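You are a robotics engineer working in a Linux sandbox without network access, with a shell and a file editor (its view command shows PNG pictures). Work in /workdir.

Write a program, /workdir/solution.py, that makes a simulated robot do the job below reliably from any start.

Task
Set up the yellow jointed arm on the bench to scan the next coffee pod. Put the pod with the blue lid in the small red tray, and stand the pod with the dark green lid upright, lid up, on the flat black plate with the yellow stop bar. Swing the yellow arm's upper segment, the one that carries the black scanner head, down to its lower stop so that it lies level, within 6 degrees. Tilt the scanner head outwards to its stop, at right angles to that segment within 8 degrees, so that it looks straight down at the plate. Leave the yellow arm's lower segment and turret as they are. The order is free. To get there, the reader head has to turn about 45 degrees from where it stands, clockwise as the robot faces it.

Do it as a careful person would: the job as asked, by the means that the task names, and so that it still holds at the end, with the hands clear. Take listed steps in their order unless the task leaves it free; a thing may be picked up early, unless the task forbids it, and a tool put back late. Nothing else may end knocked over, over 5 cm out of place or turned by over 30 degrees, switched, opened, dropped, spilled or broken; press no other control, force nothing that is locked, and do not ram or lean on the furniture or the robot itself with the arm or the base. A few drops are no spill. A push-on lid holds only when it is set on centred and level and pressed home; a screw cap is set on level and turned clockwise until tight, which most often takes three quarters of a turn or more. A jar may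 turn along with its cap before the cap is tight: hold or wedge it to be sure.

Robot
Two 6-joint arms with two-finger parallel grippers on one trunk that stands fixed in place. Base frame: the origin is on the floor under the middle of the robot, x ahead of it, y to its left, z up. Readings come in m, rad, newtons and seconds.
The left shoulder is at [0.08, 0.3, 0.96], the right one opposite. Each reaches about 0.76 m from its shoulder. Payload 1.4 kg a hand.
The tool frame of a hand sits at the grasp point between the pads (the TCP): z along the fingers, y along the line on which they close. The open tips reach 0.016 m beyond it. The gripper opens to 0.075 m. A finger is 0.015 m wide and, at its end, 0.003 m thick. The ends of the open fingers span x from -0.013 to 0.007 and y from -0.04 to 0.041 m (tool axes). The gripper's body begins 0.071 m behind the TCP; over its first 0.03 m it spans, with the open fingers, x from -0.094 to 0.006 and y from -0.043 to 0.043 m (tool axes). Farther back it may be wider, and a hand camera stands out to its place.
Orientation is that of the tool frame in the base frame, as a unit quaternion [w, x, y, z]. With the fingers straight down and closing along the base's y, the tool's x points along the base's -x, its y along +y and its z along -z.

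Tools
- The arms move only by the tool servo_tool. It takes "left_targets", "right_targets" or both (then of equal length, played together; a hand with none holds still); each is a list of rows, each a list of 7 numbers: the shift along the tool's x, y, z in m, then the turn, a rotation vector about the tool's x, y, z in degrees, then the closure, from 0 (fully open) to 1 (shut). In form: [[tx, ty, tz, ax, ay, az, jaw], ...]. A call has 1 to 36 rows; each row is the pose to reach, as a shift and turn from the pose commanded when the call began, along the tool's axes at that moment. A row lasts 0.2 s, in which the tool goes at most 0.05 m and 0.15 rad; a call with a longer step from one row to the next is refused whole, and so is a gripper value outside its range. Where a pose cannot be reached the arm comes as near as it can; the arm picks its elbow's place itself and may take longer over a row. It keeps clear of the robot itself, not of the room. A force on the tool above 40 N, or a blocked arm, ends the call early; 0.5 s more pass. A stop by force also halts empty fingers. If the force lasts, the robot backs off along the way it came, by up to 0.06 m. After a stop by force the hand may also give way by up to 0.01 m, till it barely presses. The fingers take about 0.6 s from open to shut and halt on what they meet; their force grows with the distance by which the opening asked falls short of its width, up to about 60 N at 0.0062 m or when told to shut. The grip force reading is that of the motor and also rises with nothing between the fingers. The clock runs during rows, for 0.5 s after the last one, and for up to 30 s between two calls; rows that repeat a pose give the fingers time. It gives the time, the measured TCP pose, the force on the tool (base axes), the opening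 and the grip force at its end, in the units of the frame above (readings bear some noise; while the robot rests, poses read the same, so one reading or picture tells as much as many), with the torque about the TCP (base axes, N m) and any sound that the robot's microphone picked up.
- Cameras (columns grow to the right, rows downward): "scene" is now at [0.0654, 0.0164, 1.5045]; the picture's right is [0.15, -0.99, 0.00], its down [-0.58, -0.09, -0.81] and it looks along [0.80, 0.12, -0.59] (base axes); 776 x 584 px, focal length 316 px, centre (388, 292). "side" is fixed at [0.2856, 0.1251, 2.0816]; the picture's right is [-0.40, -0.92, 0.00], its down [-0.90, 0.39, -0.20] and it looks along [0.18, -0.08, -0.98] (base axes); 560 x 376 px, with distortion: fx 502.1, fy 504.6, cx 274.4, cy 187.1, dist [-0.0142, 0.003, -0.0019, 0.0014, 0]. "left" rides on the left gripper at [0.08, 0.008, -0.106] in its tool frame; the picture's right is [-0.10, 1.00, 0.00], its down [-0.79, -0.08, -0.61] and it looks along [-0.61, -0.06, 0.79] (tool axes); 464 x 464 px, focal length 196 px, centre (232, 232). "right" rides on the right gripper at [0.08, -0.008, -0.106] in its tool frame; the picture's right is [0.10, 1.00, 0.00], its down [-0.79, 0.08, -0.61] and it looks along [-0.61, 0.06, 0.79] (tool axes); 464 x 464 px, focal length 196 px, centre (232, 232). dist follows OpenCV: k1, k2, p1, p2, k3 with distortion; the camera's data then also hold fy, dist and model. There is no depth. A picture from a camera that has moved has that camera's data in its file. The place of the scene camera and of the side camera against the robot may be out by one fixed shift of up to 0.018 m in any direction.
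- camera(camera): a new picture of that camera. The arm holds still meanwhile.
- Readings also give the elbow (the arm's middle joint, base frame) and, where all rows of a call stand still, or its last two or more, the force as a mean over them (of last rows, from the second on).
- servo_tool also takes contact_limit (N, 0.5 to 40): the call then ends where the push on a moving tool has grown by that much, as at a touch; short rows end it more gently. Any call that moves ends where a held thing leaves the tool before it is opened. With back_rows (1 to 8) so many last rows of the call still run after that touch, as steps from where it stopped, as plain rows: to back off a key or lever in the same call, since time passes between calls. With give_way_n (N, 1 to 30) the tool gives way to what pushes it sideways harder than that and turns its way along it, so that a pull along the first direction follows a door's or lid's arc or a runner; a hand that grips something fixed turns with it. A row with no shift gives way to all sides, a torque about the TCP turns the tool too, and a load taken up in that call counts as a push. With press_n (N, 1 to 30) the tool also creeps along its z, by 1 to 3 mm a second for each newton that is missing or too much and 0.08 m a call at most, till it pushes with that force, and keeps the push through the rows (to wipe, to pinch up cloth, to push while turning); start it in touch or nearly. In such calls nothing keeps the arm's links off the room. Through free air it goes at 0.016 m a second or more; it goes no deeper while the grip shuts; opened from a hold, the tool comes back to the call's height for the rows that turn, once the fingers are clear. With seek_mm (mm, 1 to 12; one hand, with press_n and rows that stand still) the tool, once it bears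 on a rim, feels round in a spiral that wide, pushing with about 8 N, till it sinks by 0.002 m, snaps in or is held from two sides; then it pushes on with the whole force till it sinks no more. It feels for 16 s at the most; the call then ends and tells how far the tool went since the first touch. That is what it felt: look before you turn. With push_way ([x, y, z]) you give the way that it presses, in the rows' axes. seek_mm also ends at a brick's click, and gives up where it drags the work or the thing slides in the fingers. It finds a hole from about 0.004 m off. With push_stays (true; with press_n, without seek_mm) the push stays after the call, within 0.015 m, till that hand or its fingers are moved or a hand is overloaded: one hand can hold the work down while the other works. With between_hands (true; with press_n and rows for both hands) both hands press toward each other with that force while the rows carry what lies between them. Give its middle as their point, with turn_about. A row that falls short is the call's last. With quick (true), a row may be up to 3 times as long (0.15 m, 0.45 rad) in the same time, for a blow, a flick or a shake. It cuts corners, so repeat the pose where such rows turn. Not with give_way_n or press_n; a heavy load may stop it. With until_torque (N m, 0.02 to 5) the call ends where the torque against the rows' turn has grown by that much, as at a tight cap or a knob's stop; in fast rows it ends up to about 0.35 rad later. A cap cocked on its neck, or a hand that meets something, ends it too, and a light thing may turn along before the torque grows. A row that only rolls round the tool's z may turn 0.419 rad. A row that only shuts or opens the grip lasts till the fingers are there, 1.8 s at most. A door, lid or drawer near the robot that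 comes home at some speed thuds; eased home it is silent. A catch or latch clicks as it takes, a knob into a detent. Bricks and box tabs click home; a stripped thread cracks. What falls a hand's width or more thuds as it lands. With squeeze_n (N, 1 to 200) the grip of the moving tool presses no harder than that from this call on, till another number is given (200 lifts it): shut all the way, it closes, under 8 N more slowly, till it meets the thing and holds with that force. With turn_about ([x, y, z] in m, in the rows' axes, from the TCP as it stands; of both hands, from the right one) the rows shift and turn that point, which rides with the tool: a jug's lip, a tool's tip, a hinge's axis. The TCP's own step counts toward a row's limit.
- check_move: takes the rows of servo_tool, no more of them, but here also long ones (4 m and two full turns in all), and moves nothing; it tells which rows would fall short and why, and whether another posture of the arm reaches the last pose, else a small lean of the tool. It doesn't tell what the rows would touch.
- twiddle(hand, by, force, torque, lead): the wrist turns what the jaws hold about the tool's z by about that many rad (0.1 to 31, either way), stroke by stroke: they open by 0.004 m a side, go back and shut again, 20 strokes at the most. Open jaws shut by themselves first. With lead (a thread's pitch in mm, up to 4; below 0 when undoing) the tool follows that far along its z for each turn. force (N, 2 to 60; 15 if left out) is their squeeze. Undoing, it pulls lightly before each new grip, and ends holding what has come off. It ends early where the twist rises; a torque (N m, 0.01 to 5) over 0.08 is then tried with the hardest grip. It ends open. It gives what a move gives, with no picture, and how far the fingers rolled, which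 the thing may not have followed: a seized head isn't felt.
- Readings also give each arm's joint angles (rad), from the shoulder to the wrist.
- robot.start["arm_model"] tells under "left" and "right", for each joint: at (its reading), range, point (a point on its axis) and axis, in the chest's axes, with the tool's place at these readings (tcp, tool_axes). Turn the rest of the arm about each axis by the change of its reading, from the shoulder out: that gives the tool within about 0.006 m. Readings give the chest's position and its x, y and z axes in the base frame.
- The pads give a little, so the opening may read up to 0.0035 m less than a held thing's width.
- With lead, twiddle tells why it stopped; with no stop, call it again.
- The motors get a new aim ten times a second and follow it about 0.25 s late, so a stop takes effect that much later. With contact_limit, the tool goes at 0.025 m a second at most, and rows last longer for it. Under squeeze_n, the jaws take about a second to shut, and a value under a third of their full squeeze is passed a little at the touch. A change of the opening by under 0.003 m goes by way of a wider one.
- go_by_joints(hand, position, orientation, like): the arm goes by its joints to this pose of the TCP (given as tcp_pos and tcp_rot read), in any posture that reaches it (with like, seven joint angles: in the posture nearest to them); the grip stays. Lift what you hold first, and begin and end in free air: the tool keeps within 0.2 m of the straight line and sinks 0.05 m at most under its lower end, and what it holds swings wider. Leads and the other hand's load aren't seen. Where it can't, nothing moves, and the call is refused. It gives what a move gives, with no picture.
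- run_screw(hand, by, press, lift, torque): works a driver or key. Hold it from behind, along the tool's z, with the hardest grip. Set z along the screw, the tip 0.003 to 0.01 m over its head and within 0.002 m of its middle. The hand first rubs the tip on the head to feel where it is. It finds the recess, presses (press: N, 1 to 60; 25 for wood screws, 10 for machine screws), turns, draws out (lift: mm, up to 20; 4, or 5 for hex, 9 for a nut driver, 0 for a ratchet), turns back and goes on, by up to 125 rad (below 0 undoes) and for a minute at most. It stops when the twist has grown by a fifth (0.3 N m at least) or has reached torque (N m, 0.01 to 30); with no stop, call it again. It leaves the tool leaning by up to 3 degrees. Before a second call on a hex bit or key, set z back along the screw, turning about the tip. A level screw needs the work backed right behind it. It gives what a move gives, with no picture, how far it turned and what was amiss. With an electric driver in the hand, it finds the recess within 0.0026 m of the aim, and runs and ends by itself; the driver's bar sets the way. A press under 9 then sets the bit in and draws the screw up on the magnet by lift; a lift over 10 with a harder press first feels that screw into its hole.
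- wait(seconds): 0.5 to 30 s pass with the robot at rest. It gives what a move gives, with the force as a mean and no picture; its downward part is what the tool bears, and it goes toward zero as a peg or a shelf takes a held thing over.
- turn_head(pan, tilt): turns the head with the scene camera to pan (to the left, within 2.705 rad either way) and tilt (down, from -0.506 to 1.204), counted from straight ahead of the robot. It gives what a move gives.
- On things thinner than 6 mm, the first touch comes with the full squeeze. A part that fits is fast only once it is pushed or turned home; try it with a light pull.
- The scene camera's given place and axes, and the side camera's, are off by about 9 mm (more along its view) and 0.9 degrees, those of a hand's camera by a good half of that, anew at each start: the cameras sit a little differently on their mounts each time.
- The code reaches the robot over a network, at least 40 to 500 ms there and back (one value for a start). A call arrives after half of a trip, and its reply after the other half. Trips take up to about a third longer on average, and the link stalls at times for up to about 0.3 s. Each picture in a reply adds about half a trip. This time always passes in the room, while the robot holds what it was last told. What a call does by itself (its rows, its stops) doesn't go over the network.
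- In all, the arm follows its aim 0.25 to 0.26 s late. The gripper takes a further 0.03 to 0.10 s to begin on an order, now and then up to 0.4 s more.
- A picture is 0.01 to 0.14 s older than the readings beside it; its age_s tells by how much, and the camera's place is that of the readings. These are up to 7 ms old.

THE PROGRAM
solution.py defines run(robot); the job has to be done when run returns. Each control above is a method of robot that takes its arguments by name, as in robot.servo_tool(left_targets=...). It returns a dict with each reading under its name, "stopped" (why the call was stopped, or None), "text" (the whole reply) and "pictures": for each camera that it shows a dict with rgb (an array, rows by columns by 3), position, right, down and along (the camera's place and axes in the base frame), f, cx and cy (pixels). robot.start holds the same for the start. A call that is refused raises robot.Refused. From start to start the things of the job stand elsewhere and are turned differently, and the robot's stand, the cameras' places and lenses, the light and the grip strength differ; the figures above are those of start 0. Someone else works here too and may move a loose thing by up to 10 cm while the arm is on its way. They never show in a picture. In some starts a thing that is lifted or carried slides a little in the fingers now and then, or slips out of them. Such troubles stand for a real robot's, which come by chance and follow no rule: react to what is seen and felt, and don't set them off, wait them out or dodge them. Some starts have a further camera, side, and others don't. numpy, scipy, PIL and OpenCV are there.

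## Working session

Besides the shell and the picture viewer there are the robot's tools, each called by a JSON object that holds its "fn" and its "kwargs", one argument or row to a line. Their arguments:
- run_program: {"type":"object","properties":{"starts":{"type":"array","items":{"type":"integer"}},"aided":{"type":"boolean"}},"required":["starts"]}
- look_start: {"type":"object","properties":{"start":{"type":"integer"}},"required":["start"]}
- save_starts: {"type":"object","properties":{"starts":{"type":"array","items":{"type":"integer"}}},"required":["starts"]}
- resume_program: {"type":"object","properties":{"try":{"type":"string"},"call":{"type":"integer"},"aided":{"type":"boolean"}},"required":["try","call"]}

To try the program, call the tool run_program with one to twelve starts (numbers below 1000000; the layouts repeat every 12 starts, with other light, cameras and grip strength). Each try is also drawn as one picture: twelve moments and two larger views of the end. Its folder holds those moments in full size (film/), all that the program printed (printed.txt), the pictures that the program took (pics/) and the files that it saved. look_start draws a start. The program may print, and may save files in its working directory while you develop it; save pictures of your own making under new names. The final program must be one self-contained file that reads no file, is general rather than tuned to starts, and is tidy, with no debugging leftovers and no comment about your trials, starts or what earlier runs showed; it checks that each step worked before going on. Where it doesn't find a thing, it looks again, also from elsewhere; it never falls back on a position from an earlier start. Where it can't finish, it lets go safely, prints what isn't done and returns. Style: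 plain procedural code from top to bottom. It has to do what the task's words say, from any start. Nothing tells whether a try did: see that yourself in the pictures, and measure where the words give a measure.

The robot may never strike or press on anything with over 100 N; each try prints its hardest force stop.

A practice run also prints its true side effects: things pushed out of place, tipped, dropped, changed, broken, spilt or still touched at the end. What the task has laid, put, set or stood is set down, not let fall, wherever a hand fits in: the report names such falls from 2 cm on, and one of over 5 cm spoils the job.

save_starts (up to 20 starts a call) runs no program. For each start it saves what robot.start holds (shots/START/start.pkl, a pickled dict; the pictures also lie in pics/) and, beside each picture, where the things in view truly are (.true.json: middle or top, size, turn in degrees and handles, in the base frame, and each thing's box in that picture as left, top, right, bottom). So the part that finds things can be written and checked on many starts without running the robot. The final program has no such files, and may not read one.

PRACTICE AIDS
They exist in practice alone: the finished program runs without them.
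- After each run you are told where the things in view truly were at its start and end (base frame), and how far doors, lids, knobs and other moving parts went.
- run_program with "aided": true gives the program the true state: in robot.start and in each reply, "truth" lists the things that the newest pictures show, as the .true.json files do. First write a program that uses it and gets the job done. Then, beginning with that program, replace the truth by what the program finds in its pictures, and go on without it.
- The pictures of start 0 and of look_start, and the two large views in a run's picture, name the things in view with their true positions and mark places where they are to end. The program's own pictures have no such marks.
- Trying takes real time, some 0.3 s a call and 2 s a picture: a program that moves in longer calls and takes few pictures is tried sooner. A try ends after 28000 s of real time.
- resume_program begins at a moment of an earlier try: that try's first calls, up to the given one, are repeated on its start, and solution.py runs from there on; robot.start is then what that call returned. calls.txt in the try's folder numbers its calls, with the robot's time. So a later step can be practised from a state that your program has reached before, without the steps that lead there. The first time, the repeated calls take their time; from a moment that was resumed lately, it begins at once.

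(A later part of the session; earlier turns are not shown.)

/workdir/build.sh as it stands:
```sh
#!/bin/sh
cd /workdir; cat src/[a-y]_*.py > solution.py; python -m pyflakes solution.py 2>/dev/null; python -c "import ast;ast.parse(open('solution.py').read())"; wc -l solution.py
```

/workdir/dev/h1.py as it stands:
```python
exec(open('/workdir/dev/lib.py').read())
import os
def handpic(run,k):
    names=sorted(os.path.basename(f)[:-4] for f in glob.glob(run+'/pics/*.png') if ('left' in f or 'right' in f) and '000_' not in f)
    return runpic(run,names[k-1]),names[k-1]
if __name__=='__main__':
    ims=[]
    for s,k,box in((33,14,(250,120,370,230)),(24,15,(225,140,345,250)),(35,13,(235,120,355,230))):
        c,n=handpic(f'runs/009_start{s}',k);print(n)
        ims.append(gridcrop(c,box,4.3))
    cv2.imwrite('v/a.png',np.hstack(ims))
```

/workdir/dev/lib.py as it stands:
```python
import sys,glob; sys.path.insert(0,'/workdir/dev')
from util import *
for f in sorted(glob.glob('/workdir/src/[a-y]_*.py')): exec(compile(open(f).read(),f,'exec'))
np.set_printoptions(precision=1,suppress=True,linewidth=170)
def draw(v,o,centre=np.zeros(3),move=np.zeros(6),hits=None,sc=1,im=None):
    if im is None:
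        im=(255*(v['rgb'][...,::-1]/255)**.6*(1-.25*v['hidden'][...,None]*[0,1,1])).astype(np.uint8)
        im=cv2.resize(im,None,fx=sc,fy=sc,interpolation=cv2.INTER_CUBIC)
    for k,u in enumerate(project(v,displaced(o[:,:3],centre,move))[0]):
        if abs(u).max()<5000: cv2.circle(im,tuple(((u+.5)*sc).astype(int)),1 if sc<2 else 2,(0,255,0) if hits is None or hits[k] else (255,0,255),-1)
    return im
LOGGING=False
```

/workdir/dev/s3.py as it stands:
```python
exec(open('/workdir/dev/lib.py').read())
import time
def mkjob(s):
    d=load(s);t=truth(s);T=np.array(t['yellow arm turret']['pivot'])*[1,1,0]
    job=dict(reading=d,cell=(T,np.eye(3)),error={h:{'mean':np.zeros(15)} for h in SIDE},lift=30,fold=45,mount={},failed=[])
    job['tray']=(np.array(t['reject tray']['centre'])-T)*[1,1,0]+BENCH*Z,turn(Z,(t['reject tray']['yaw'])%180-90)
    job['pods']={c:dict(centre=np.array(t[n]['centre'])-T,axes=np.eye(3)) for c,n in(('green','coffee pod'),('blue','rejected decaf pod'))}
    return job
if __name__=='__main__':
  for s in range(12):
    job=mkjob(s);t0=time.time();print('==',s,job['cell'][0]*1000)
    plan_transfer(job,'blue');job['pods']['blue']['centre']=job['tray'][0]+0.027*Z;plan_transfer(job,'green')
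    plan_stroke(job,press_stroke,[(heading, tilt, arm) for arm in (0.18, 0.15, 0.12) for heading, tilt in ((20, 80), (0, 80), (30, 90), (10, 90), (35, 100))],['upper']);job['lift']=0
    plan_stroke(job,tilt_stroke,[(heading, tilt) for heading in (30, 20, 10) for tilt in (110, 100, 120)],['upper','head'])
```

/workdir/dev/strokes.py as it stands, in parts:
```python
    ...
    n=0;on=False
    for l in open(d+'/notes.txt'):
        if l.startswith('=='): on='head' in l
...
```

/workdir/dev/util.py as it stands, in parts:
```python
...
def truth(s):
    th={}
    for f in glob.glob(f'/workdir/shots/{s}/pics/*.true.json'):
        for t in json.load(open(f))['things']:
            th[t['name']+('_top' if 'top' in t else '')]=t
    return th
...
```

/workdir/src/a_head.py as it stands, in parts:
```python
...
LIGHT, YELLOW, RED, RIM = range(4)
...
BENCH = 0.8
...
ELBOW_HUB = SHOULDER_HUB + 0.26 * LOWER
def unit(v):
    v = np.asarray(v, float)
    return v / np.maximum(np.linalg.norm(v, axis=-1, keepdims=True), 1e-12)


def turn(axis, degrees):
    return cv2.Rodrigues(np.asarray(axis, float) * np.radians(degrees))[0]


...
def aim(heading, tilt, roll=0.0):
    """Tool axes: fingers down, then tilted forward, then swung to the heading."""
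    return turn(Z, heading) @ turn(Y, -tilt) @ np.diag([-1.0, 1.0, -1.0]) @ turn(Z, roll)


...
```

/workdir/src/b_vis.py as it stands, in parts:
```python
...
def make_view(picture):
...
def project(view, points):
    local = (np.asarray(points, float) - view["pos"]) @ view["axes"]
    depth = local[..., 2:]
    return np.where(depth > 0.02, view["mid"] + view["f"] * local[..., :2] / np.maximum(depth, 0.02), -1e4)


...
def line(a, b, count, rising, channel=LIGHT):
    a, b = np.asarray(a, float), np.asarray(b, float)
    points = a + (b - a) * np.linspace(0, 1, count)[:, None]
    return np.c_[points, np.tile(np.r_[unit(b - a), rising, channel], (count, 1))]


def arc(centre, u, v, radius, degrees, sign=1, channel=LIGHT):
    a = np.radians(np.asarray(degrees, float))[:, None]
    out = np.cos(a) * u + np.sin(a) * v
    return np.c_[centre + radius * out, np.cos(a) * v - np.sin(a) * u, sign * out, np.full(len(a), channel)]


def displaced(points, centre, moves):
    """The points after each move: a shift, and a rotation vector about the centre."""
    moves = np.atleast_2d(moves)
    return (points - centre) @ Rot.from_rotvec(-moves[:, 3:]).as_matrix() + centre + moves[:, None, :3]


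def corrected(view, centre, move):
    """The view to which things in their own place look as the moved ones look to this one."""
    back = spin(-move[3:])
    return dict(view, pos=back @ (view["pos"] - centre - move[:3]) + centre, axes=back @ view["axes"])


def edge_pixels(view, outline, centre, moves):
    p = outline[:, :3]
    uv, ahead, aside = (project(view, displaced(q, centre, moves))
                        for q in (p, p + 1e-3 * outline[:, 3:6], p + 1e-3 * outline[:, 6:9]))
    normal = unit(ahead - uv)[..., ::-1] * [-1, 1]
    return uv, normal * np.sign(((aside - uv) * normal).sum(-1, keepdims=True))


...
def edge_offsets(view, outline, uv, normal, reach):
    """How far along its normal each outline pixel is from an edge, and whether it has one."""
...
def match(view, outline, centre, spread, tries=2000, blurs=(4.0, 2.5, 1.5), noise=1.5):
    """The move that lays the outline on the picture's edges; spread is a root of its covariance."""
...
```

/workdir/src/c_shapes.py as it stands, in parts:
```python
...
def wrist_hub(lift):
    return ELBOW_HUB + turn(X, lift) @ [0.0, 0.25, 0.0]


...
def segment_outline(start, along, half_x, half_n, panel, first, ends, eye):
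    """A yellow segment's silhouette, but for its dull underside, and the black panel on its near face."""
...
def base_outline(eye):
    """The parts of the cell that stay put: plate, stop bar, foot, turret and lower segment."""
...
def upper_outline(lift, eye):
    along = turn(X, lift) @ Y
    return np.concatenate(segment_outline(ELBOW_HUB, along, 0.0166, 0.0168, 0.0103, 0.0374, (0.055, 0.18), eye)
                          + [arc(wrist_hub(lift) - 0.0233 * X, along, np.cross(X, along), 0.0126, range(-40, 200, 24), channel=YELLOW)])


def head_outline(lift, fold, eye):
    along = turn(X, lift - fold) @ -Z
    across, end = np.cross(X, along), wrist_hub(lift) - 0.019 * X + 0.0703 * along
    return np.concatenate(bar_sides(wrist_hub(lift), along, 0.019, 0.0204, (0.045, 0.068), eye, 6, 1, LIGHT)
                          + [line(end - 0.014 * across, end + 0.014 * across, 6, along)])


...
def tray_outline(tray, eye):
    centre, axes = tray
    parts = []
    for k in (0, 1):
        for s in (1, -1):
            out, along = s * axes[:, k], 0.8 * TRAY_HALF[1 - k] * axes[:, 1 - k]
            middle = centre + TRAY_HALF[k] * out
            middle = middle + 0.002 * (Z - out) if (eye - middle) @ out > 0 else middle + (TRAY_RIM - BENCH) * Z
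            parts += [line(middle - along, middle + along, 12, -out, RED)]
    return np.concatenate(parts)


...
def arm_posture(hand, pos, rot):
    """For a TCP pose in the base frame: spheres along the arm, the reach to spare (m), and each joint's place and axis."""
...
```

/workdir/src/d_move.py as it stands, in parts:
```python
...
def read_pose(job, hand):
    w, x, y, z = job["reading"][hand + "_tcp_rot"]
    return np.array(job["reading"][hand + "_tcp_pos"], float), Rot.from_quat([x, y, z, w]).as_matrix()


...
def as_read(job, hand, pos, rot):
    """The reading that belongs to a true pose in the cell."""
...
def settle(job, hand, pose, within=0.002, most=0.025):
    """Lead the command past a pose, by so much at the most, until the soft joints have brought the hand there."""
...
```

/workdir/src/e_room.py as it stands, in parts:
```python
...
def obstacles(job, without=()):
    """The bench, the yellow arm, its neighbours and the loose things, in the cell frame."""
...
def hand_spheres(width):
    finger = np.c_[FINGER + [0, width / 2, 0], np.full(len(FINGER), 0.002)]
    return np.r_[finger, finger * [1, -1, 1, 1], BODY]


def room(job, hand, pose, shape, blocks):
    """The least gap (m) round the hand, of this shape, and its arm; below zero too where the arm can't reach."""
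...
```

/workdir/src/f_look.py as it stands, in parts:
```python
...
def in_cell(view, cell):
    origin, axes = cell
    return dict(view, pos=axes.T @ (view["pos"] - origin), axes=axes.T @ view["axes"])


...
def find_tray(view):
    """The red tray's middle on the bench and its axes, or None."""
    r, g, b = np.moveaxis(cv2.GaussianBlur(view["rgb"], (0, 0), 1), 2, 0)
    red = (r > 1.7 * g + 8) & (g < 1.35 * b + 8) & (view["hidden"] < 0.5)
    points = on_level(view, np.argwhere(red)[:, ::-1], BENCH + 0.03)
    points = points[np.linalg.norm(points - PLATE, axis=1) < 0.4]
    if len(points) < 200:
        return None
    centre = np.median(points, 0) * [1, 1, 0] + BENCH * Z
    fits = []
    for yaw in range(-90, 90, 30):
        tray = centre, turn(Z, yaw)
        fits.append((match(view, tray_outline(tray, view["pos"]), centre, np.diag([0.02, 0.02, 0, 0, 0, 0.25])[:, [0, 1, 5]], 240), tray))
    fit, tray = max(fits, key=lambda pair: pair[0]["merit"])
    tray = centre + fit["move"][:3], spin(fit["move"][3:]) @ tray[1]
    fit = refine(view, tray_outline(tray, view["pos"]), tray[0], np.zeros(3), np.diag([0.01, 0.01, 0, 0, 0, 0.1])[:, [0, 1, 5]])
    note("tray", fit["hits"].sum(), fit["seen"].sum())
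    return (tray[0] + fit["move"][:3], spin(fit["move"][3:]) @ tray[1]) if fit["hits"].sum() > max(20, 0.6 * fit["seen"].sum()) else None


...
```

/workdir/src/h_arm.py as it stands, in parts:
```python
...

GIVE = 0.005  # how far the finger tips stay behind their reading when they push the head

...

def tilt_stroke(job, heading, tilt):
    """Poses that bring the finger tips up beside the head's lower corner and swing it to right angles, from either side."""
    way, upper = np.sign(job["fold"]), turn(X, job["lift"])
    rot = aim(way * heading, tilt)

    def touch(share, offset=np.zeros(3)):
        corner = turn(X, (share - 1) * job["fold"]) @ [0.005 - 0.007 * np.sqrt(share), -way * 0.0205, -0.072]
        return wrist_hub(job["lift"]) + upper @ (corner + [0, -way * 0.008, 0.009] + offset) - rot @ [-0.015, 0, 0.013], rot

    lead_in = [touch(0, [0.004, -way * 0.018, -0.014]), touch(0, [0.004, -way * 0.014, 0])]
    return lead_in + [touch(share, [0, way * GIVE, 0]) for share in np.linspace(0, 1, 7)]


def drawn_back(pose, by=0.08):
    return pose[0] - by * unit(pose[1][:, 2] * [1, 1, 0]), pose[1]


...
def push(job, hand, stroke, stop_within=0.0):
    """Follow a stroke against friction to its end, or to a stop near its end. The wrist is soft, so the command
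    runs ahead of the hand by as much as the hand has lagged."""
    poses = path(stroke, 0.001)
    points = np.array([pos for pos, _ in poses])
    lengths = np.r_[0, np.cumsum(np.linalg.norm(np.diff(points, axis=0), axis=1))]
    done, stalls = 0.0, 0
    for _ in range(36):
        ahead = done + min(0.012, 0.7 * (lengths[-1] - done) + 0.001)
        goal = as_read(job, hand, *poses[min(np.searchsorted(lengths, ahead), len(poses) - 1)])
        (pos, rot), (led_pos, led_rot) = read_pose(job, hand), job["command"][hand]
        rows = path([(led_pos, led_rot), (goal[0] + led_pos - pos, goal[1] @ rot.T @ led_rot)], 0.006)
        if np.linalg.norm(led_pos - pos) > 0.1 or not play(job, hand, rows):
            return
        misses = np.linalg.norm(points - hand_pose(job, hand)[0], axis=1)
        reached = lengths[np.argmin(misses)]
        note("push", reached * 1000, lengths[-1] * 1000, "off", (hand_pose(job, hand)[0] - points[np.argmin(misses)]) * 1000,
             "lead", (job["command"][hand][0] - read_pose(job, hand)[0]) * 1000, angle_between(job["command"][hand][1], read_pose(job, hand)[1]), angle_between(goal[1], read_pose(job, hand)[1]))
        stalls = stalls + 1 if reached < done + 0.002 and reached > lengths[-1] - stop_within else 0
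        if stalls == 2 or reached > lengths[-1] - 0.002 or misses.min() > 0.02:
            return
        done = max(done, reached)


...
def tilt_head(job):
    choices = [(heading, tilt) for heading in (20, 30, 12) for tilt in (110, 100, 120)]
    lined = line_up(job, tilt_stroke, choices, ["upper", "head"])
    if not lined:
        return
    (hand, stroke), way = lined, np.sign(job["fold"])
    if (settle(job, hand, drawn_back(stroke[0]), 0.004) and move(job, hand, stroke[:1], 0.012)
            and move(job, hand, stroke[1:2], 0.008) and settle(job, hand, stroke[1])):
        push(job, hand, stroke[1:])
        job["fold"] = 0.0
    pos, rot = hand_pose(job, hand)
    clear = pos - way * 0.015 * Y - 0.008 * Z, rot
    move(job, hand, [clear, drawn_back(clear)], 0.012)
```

View /workdir/v/a.png

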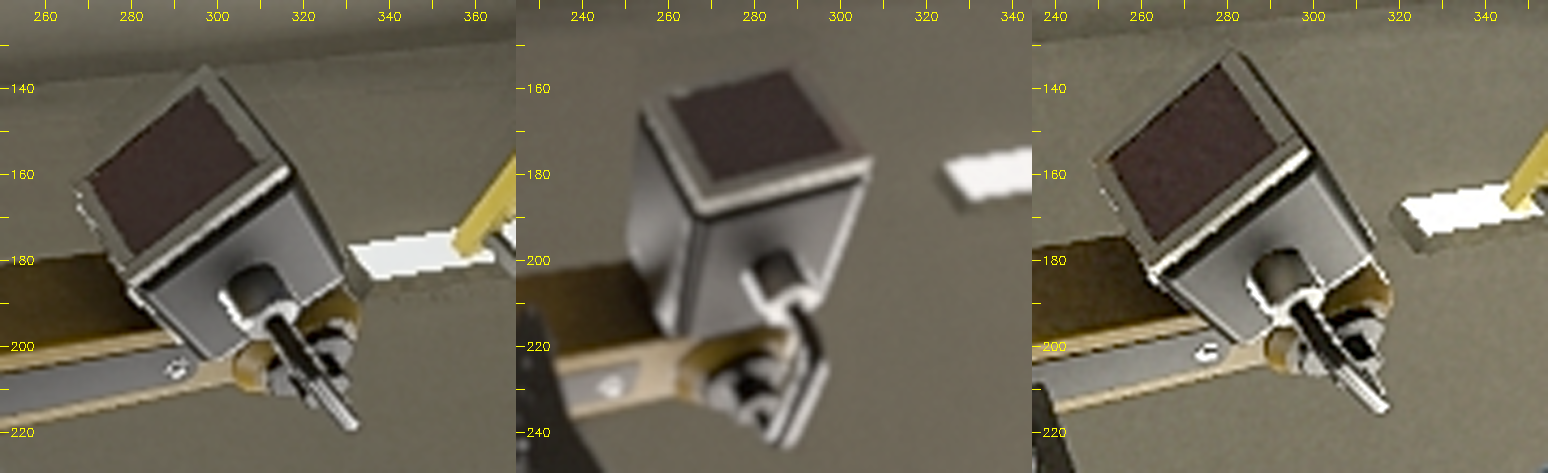

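```bash
cd /workdir && cat > dev/h2.py <<'E'
exec(open('/workdir/dev/h1.py').read().split("if __name__")[0])
from scipy.optimize import least_squares
def cases():
    out=[]
    for run in sorted(glob.glob('runs/00[69]_*')):
        s=int(run.split('start')[1]);T=np.array(truth(s%12)['yellow arm turret']['pivot'])*[1,1,0]
        n=0;on=False
        for l in open(run+'/notes.txt'):
            if l.startswith('=='): on='head' in l
            if l.startswith('arm'): lift,fold=float(l.split()[1]),float(l.split()[3])+1
            if l.startswith('hand'):
                n+=1
                if on and int(l.split()[3])<100: out.append((run,n,T,lift+0.3,fold))
    return out
def window(lift,fold,hx,hn,d,x0=0):
    along=turn(X,lift-fold)@-Z;across=np.cross(X,along);m=wrist_hub(lift)+d*along+x0*X
    return np.concatenate([line(m+s*a*u-.8*b*v,m+s*a*u+.8*b*v,8,s*u) for s in(1,-1) for a,u,b,v in((hx,X,hn,across),(hn,across,hx,X))])
def under(lift,hx,hn):
    al=turn(X,lift)@Y;ac=np.cross(X,al);c=ELBOW_HUB+hx*X-hn*ac
    return line(c+.055*al,c+.17*al,12,X)
def outl(v,lift,fold,p):
    return np.concatenate([base_outline(v['pos']),upper_outline(lift,v['pos']),window(lift,fold,*p[:4]),under(lift,*p[4:6])])
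p=np.array([.014,.016,.074,0,.0166,.0168])
data=[]
for run,n,T,lift,fold in cases():
    c,name=handpic(run,n);v=in_cell(make_view(c),(T,np.eye(3)))
    tool=v['pos']+0.1*v['axes'][:,2]
    cv2.fillConvexPoly(v['hidden'],np.array([[215,205],[240,205],[330,330],[330,464],[130,464],[130,330]]),1.0)
    f=match(v,outl(v,lift,fold,p),tool,np.diag([.012]*3+[.06]*3),10000,(6,3,1.5))
    w=corrected(v,tool,f['move']);print(run[-8:],n,round(lift,1),fold,f['hits'].sum(),f['seen'].sum(),f['hits'][-44:-12].sum(),f['hits'][-12:].sum())
    if f['hits'][-44:-12].sum()>20: data.append([w,tool,lift,fold])
for it in range(4):
    obs=[]
    for w,tool,lift,fold in data:
        o=outl(w,lift,fold,p);uv,nr=(a[0] for a in edge_pixels(w,o,tool,np.zeros(6)));off,ok=edge_offsets(w,o,uv,nr,2.5)
        obs.append((uv+off[:,None]*nr,nr,ok))
    def res(x):
        r=[(x[:6]*1e-3-p0)/0.003]
        for k,((w,tool,lift,fold),(uv,nr,ok)) in enumerate(zip(data,obs)):
            y=x[6+7*k:13+7*k];o=outl(w,lift,fold+y[6],x[:6]*1e-3)
            r+=[((project(w,displaced(o[:,:3],tool,y[:6]*1e-3))[0]-uv)*nr).sum(1)[ok],y[:3]/10,y[3:6]/30,y[6:]/1.0]
        return np.concatenate(r)
    p0=np.array([.014,.016,.074,0,.0166,.0168])
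    sol=least_squares(res,np.r_[p*1e3,np.zeros(7*len(data))],loss='soft_l1',f_scale=.5,max_nfev=6)
    p=sol.x[:6]*1e-3;print(np.round(p*1e3,2).tolist(),sol.cost,np.round(sol.x[12::7],1))
    for k,d in enumerate(data): d[0]=corrected(d[0],d[1],sol.x[6+7*k:12+7*k]*1e-3)
ims=[draw(w,outl(w,l,f+sol.x[12+7*k],p),sc=2)[200:520,100:780] for k,(w,t,l,f) in list(enumerate(data))[::max(1,len(data)//4)][:4]]
cv2.imwrite('v/a.png',np.vstack([np.hstack(ims[:2]),np.hstack(ims[2:])]))
E
time python3 dev/h2.py | tail -34 | paste - - | cut -c1-330
```

```text
6_start0 15 0.1 44.1 74 83 32 10	6_start0 16 1.0 6.5 68 80 32 11
_start10 13 0.2 44.9 75 86 30 9	_start10 14 1.4 9.3 65 80 30 8
_start10 15 1.3 -4.5 88 96 32 9	_start10 16 1.3 -3.5999999999999996 90 95 32 10
6_start2 9 -0.3 45.2 69 86 31 6	6_start2 10 3.0 41.5 66 85 29 6
6_start2 11 2.9 7.3 69 83 32 6	6_start7 12 0.8 45.0 70 83 32 7
6_start7 13 1.5 7.6 67 83 31 6	6_start7 14 1.5 7.7 66 82 31 5
_start24 14 0.3 44.5 70 82 32 6	_start24 15 1.5 8.3 69 81 32 8
_start24 16 1.5 -5.1 92 99 32 10	_start25 12 0.0 47.7 66 85 32 3
_start25 15 3.1 43.6 73 82 29 10	_start25 17 -0.3 4.2 68 80 32 7
_start29 13 0.2 44.7 69 82 30 9	_start29 14 0.7 5.4 71 83 31 8
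_start29 15 1.7 -4.7 83 94 31 7	_start30 11 0.1 43.8 66 82 30 9
_start30 12 1.5 7.7 59 80 23 12	_start33 14 0.6 45.9 69 88 24 8
_start33 15 2.2 -4.6 83 94 32 8	_start35 13 0.3 46.8 62 85 28 4
_start35 15 0.2 46.2 57 82 26 5	_start35 16 1.9 33.5 65 79 25 12
[14.72, 15.77, 75.91, -0.8, 16.38, 15.54] 136.08126518095992 [ 0.3  0.8  0.2  0.   0.4  0.  -0.1 -0.2  0.4 -0.1 -1.1 -0.9  0.3  0.2  0.1 -2.2  0.6 -0.6  0.5  0.8 -0.1  1.6  0.9 -0.7 -0.3 -0.8 -0.7  1.4]	[14.77, 15.79, 75.73, -0.67, 16.29, 15.58] 158.45371397840685 [ 0.2  0.2  0.2  0.   0.3  0.1 -0.  -0.2  0.5 -0.  -0.7 -0.7  0.2
[14.79, 15.79, 75.62, -0.59, 16.25, 15.64] 158.45511970516282 [ 0.2  0.3  0.2  0.   0.3  0.1 -0.  -0.1  0.5 -0.  -0.7 -0.6  0.1  0.2  0.2  0.1  0.5 -0.3  0.3  0.5  0.   1.2  0.6 -0.5 -0.2 -0.8 -0.5  1.9]	[14.8, 15.8, 75.51, -0.5, 16.13, 15.76] 151.14434732802374 [ 0.2  0.4  0.2 -0.   0.4  0.1 -0.  -0.2  0.6 -0.  -0.6 -0.6  0.2  
real	3m46.025s
user	3m44.179s
sys	0m6.563s
```

View /workdir/v/a.png

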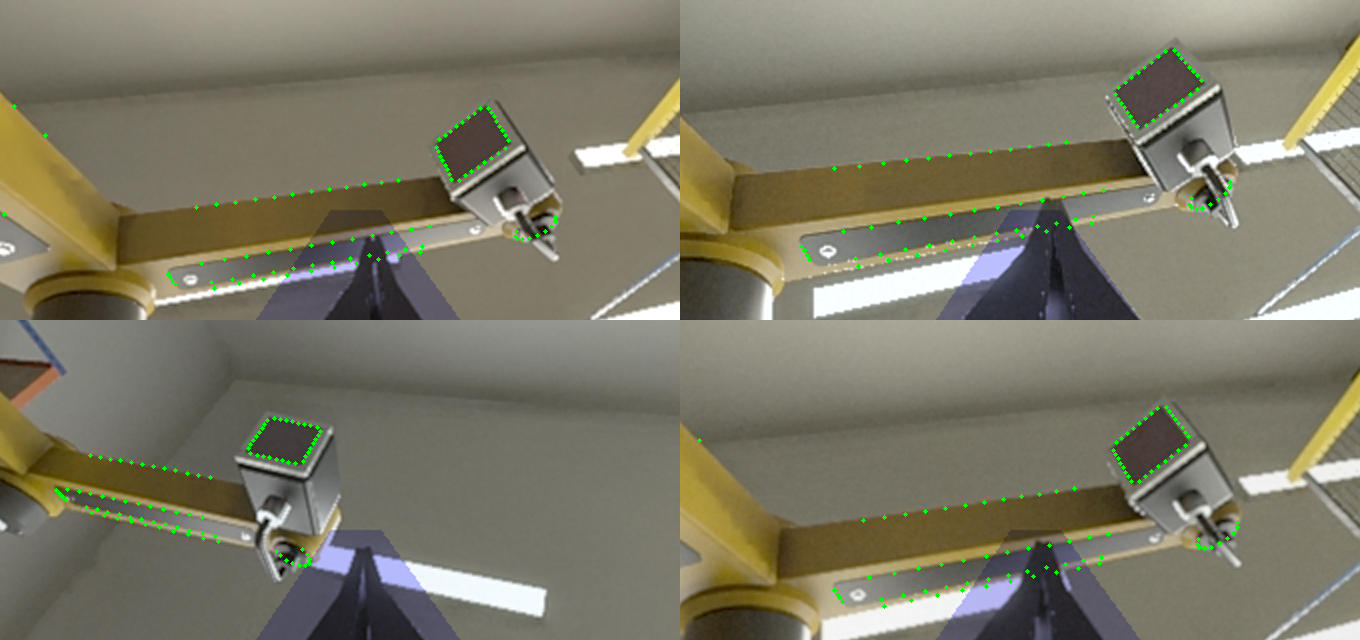

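```bash
cd /workdir && python3 - <<'E'
def sub(f,a,b):
    s=open(f).read(); assert s.count(a)==1,(f,a,s.count(a)); open(f,'w').write(s.replace(a,b))
sub('src/c_shapes.py','''    along = turn(X, lift - fold) @ -Z
    across, end = np.cross(X, along), wrist_hub(lift) - 0.019 * X + 0.0703 * along
''','''    """The scanner head's dark window where the eye sees that, else its sides and its end."""
    along = turn(X, lift - fold) @ -Z
    across, end = np.cross(X, along), wrist_hub(lift) - 0.019 * X + 0.0703 * along
    window = wrist_hub(lift) + 0.0755 * along
    if unit(eye - window) @ along > 0.25:
        return np.concatenate([line(window + s * u - 0.8 * v, window + s * u + 0.8 * v, 8, s * unit(u))
                               for s in (1, -1) for u, v in ((0.0148 * X, 0.0158 * across), (0.0158 * across, 0.0148 * X))])
''')
sub('src/c_shapes.py','''    along = turn(X, lift) @ Y
    return np.concatenate(segment_outline(ELBOW_HUB, along, 0.0166, 0.0168, 0.0103, 0.0374, (0.055, 0.18), eye)
                          + [arc(wrist_hub(lift) - 0.0233 * X, along, np.cross(X, along), 0.0126, range(-40, 200, 24), channel=YELLOW)])
''','''    along, across = turn(X, lift) @ Y, turn(X, lift) @ Z
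    parts = segment_outline(ELBOW_HUB, along, 0.0166, 0.0168, 0.0103, 0.0374, (0.055, 0.18), eye)
    if (eye - ELBOW_HUB) @ across < -0.06:
        under = ELBOW_HUB + 0.0162 * X - 0.0157 * across
        return np.concatenate(parts + [line(under + 0.055 * along, under + 0.17 * along, 12, X)])
    return np.concatenate(parts + [arc(wrist_hub(lift) - 0.0233 * X, along, across, 0.0126, range(-40, 200, 24), channel=YELLOW)])
''')
s=open('src/h_arm.py').read()
a=s.index('def tilt_stroke(');b=s.index('def drawn_back(')
s=s[:a]+'''def tilt_stroke(job, heading, tilt):
    """Poses that bring the finger tips in beside the head's lower corner and swing it to right angles, from either side.
    The tips ride higher on the head as the gap under the upper segment widens."""
    way, upper = np.sign(job["fold"]), turn(X, job["lift"])
    rot = aim(way * heading, tilt)

    def touch(share, aside, rise=0.0):
        fold = (1 - share) * job["fold"]
        corner = turn(X, -fold) @ [-0.001 - 0.004 * np.sqrt(share), -way * 0.0205, -0.074]
        offset = [0, -way * (0.006 + aside), 0.011 + 0.009 * (1 - abs(fold) / 45) ** 2 + rise]
        return wrist_hub(job["lift"]) + upper @ (corner + offset) - rot @ [-0.013, 0, 0.016], rot

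    return [touch(0, 0.018, -0.012), touch(0, 0.012)] + [touch(share, -GIVE) for share in np.linspace(0, 1, 7)]


'''+s[b:]
open('src/h_arm.py','w').write(s)
f='src/h_arm.py'
sub(f,'GIVE = 0.005','GIVE = 0.004')
sub(f,'for tilt in (110, 100, 120)]','for tilt in (120, 110, 100)]')
sub(f,'and settle(job, hand, stroke[1])):','and settle(job, hand, stroke[1], 0.003, 0.015)):')
sub(f,'''        stalls = stalls + 1 if reached < done + 0.002 and reached > lengths[-1] - stop_within else 0
''','''        pressing = np.linalg.norm(job["command"][hand][0] - read_pose(job, hand)[0]) > 0.055
        stalls = stalls + 1 if pressing and lengths[-1] - stop_within < reached < done + 0.002 else 0
''')
E
./build.sh; sed -i 's/for heading in (30, 20, 10) for tilt in (110, 100, 120)/for heading in (20, 30, 12) for tilt in (120, 110, 100)/' dev/s3.py; python3 dev/s3.py | grep stroke | paste - - ; grep -B6 -A12 "tray shift None" runs/009_start29/notes.txt | cut -c1-130 | grep -v ^play
```

```text
1117 solution.py
stroke ('right', (10, 90, 0.12)) 0.0142	stroke ('right', (20, 110)) 0.0283
stroke ('right', (10, 90, 0.12)) 0.0142	stroke ('right', (20, 110)) 0.0283
stroke ('right', (10, 90, 0.12)) 0.0142	stroke ('right', (20, 110)) 0.0283
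stroke ('right', (10, 90, 0.12)) 0.0142	stroke ('right', (20, 110)) 0.0283
stroke ('right', (20, 80, 0.12)) 0.0167	stroke ('right', (20, 110)) 0.0283
stroke ('right', (10, 90, 0.12)) 0.0142	stroke ('right', (20, 110)) 0.0283
stroke ('right', (20, 80, 0.12)) 0.0167	stroke ('right', (20, 110)) 0.0283
stroke ('right', (10, 90, 0.12)) 0.0142	stroke ('right', (20, 110)) 0.0283
stroke ('right', (10, 90, 0.12)) 0.0142	stroke ('right', (20, 110)) 0.0283
stroke ('right', (10, 90, 0.12)) 0.0142	stroke ('right', (20, 110)) 0.0283
stroke ('right', (10, 90, 0.12)) 0.0142	stroke ('right', (20, 110)) 0.0283
stroke ('right', (20, 80, 0.12)) 0.0167	stroke ('right', (20, 110)) 0.0283
go left [34.0, 411.8, 908.7] tries 0 lack 0.0 ends [42.0, 35.0]
hand left 97 117 [6.6, -0.9, -3.7] [0.0, -0.6, -0.0] sd [0.8, 0.4, 0.6]
tray 22 38
scene 121 127 [1.4, 19.2, -1.5]
tray 21 36
tray shift None
settle 0 [0.7, -0.7, 0.1] lead [0.0, 0.0, 0.0]
go left [34.0, 411.8, 908.7] tries 0 lack 0.0 ends [33.0, 28.0]
hand left 89 112 [-0.5, 0.0, -0.2] [0.1, -0.1, 0.0] sd [1.0, 0.4, 0.6]
tray 25 38
tray shift [-3.2, -1.8, 0.0]
settle 2 [2.4, -0.5, 5.2] lead [-3.8, 1.1, -10.4]
```

```bash
cd /workdir && cat > dev/q2.py <<'E'
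exec(open('/workdir/dev/s3.py').read().split("if __name__")[0])
for s in (0,7,11):
    job=mkjob(s);job['lift']=0
    for ch in ((20,120),(20,115),(20,110),(30,120)):
        st=tilt_stroke(job,*ch);b=obstacles(job,['upper','head'])
        print(s,ch,np.array([room(job,'right',p,hand_spheres(0),b) for p in [drawn_back(st[0])]+st])*1000,np.array([arm_posture('right',*as_read(job,'right',*p))[1] for p in st[::4]])*1000)
E
python3 dev/q2.py; python3 - <<'E'
import cv2,numpy as np,glob
L=[l for l in open('runs/009_start29/notes.txt') if l.startswith(('hand','tray shift'))]
k=[i for i,l in enumerate(L) if l.startswith('tray')][0]
sc=sorted(glob.glob('runs/009_start29/pics/*scene.png'))
b=cv2.resize(cv2.imread(sc[3])[130:362,150:430],None,fx=2,fy=2,interpolation=cv2.INTER_CUBIC)
cv2.imwrite('v/a.png',np.hstack([cv2.imread(f'runs/009_start29/fit{k:02d}.jpg'),b]))
E
```

```text
0 (20, 120) [-54.5  32.4  46.7  52.1  45.2  40.7  38.4  38.3  40.4  44.6] [10.8 13.6 14.9]
0 (20, 115) [37.9 56.2 60.7 74.6 80.4 84.4 81.6 81.  82.6 86.3] [25.9 28.1 28.8]
0 (20, 110) [ 93.1  55.   60.8  74.9  80.   86.3  93.7 101.9 110.6 119.8] [42.2 44.1 44.2]
0 (30, 120) [-49.3  37.4  40.3  54.5  53.2  48.5  46.   45.7  47.5  51.5] [13.4 16.2 17.2]
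7 (20, 120) [10.  47.4 61.3 64.7 56.7 50.9 47.1 45.2 45.3 47.4] [15.8 17.  15.8]
7 (20, 115) [61.4 56.2 60.7 74.6 80.4 87.1 90.  87.8 87.6 89.4] [30.6 31.4 29.8]
7 (20, 110) [ 93.5  55.   60.8  74.9  80.   86.3  93.7 101.9 110.6 119.8] [46.3 46.9 44.9]
7 (30, 120) [ 7.2 37.4 40.3 54.5 56.5 51.  47.4 45.8 46.2 48.6] [15.4 17.  16.2]
11 (20, 120) [-63.3 -48.2  20.2  24.6  16.8  11.6   8.6   7.8   9.3  13. ] [1.8 3.9 4.3]
11 (20, 115) [14.4 53.5 60.7 71.8 63.6 57.7 54.1 52.8 53.7 56.9] [17.8 19.2 19. ]
11 (20, 110) [ 73.6  55.   60.8  74.9  80.   86.3  93.7 101.9 103.  105.8] [35.2 36.1 35.3]
11 (30, 120) [-54.9  18.   33.3  37.6  29.6  24.1  20.8  19.7  21.   24.4] [6.  8.  8.1]
```

View /workdir/v/a.png

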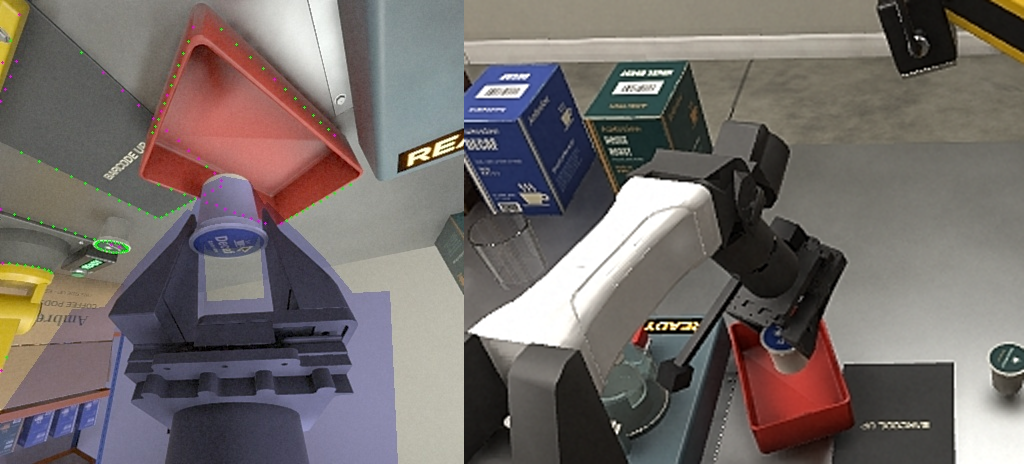

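```bash
cd /workdir && cat > dev/q3.py <<'E'
exec(open('/workdir/dev/h1.py').read().split("if __name__")[0])
ims=[]
for run,k in (('runs/009_start29',5),('runs/009_start30',5),('runs/009_start25',4)):
    s=int(run.split('start')[1])%12;t=truth(s);T=np.array(t['yellow arm turret']['pivot'])*[1,1,0]
    tray=(np.array(t['reject tray']['centre'])-T)*[1,1,0]+BENCH*Z,turn(Z,(t['reject tray']['yaw'])%180-90)
    c,n=handpic(run,k);v=in_cell(make_view(c),(T,np.eye(3)));tool=v['pos']+.1*v['axes'][:,2]
    cv2.fillConvexPoly(v['hidden'],np.array([[170,205],[290,205],[390,300],[390,464],[90,464],[90,300]]),1.0)
    o=np.concatenate([base_outline(v['pos']),tray_outline(tray,v['pos'])])
    f=match(v,o,tool,np.diag([.012]*3+[.06]*3),15000,(6,3,1.5));w=corrected(v,tool,f['move'])
    print(n,f['hits'].sum(),f['seen'].sum(),t['reject tray']['size'],(w['pos']-tray[0])@tray[1]*1000)
    im=cv2.resize((255*(w['rgb'][...,::-1]/255)**.6).astype(np.uint8),None,fx=2,fy=2,interpolation=cv2.INTER_CUBIC)
    for z,col in((0.002,(255,255,0)),(0.051,(0,255,0))):
        P=tray[0]+np.array([[a*.085,b*.055,z] for a,b in((1,1),(1,-1),(-1,-1),(-1,1))])@tray[1].T
        cv2.polylines(im,[((project(w,P)+.5)*2).astype(np.int32)],True,col,1)
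    ims.append(im[:480,240:760])
cv2.imwrite('v/a.png',np.hstack(ims))
E
python3 dev/q3.py
```

```text
042_left 70 90 [0.11, 0.17, 0.05] [-93.8  90.  172.3]
062_left 21 24 [0.11, 0.17, 0.05] [ -45.4 -139.5  154.6]
023_left 45 53 [0.11, 0.17, 0.05] [-62.1 -83.3 109.1]
```

View /workdir/v/a.png

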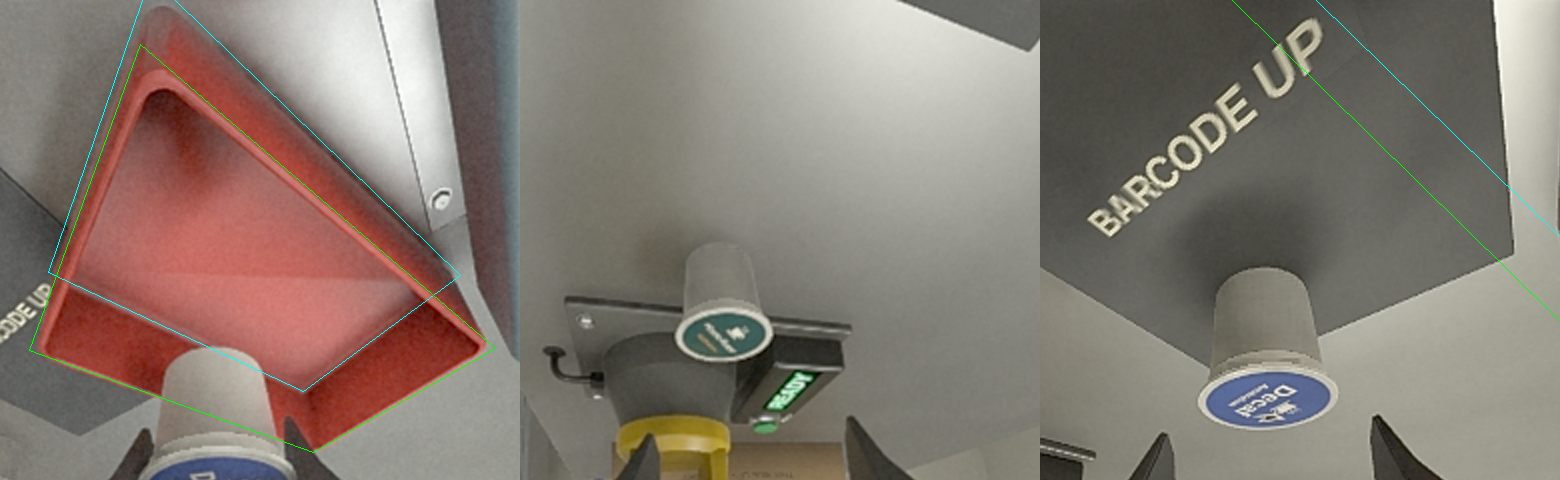

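```bash
cd /workdir && python3 - <<'E'
def sub(f,a,b):
    s=open(f).read(); assert s.count(a)==1,(f,a,s.count(a)); open(f,'w').write(s.replace(a,b))
sub('src/c_shapes.py','if (eye - middle) @ out > 0 else','if unit(eye - middle) @ out > 0.15 else')
sub('src/f_look.py','''if fit["hits"].sum() > max(20, 0.6 * fit["seen"].sum()) else None''','''if fit["hits"].sum() > max(17, 0.5 * fit["seen"].sum()) else None''')
sub('src/h_arm.py','for heading in (20, 30, 12) for tilt in (120, 110, 100)]','for tilt in (116, 112, 105) for heading in (20, 30)]')
E
./build.sh
```

```text
1117 solution.py
```

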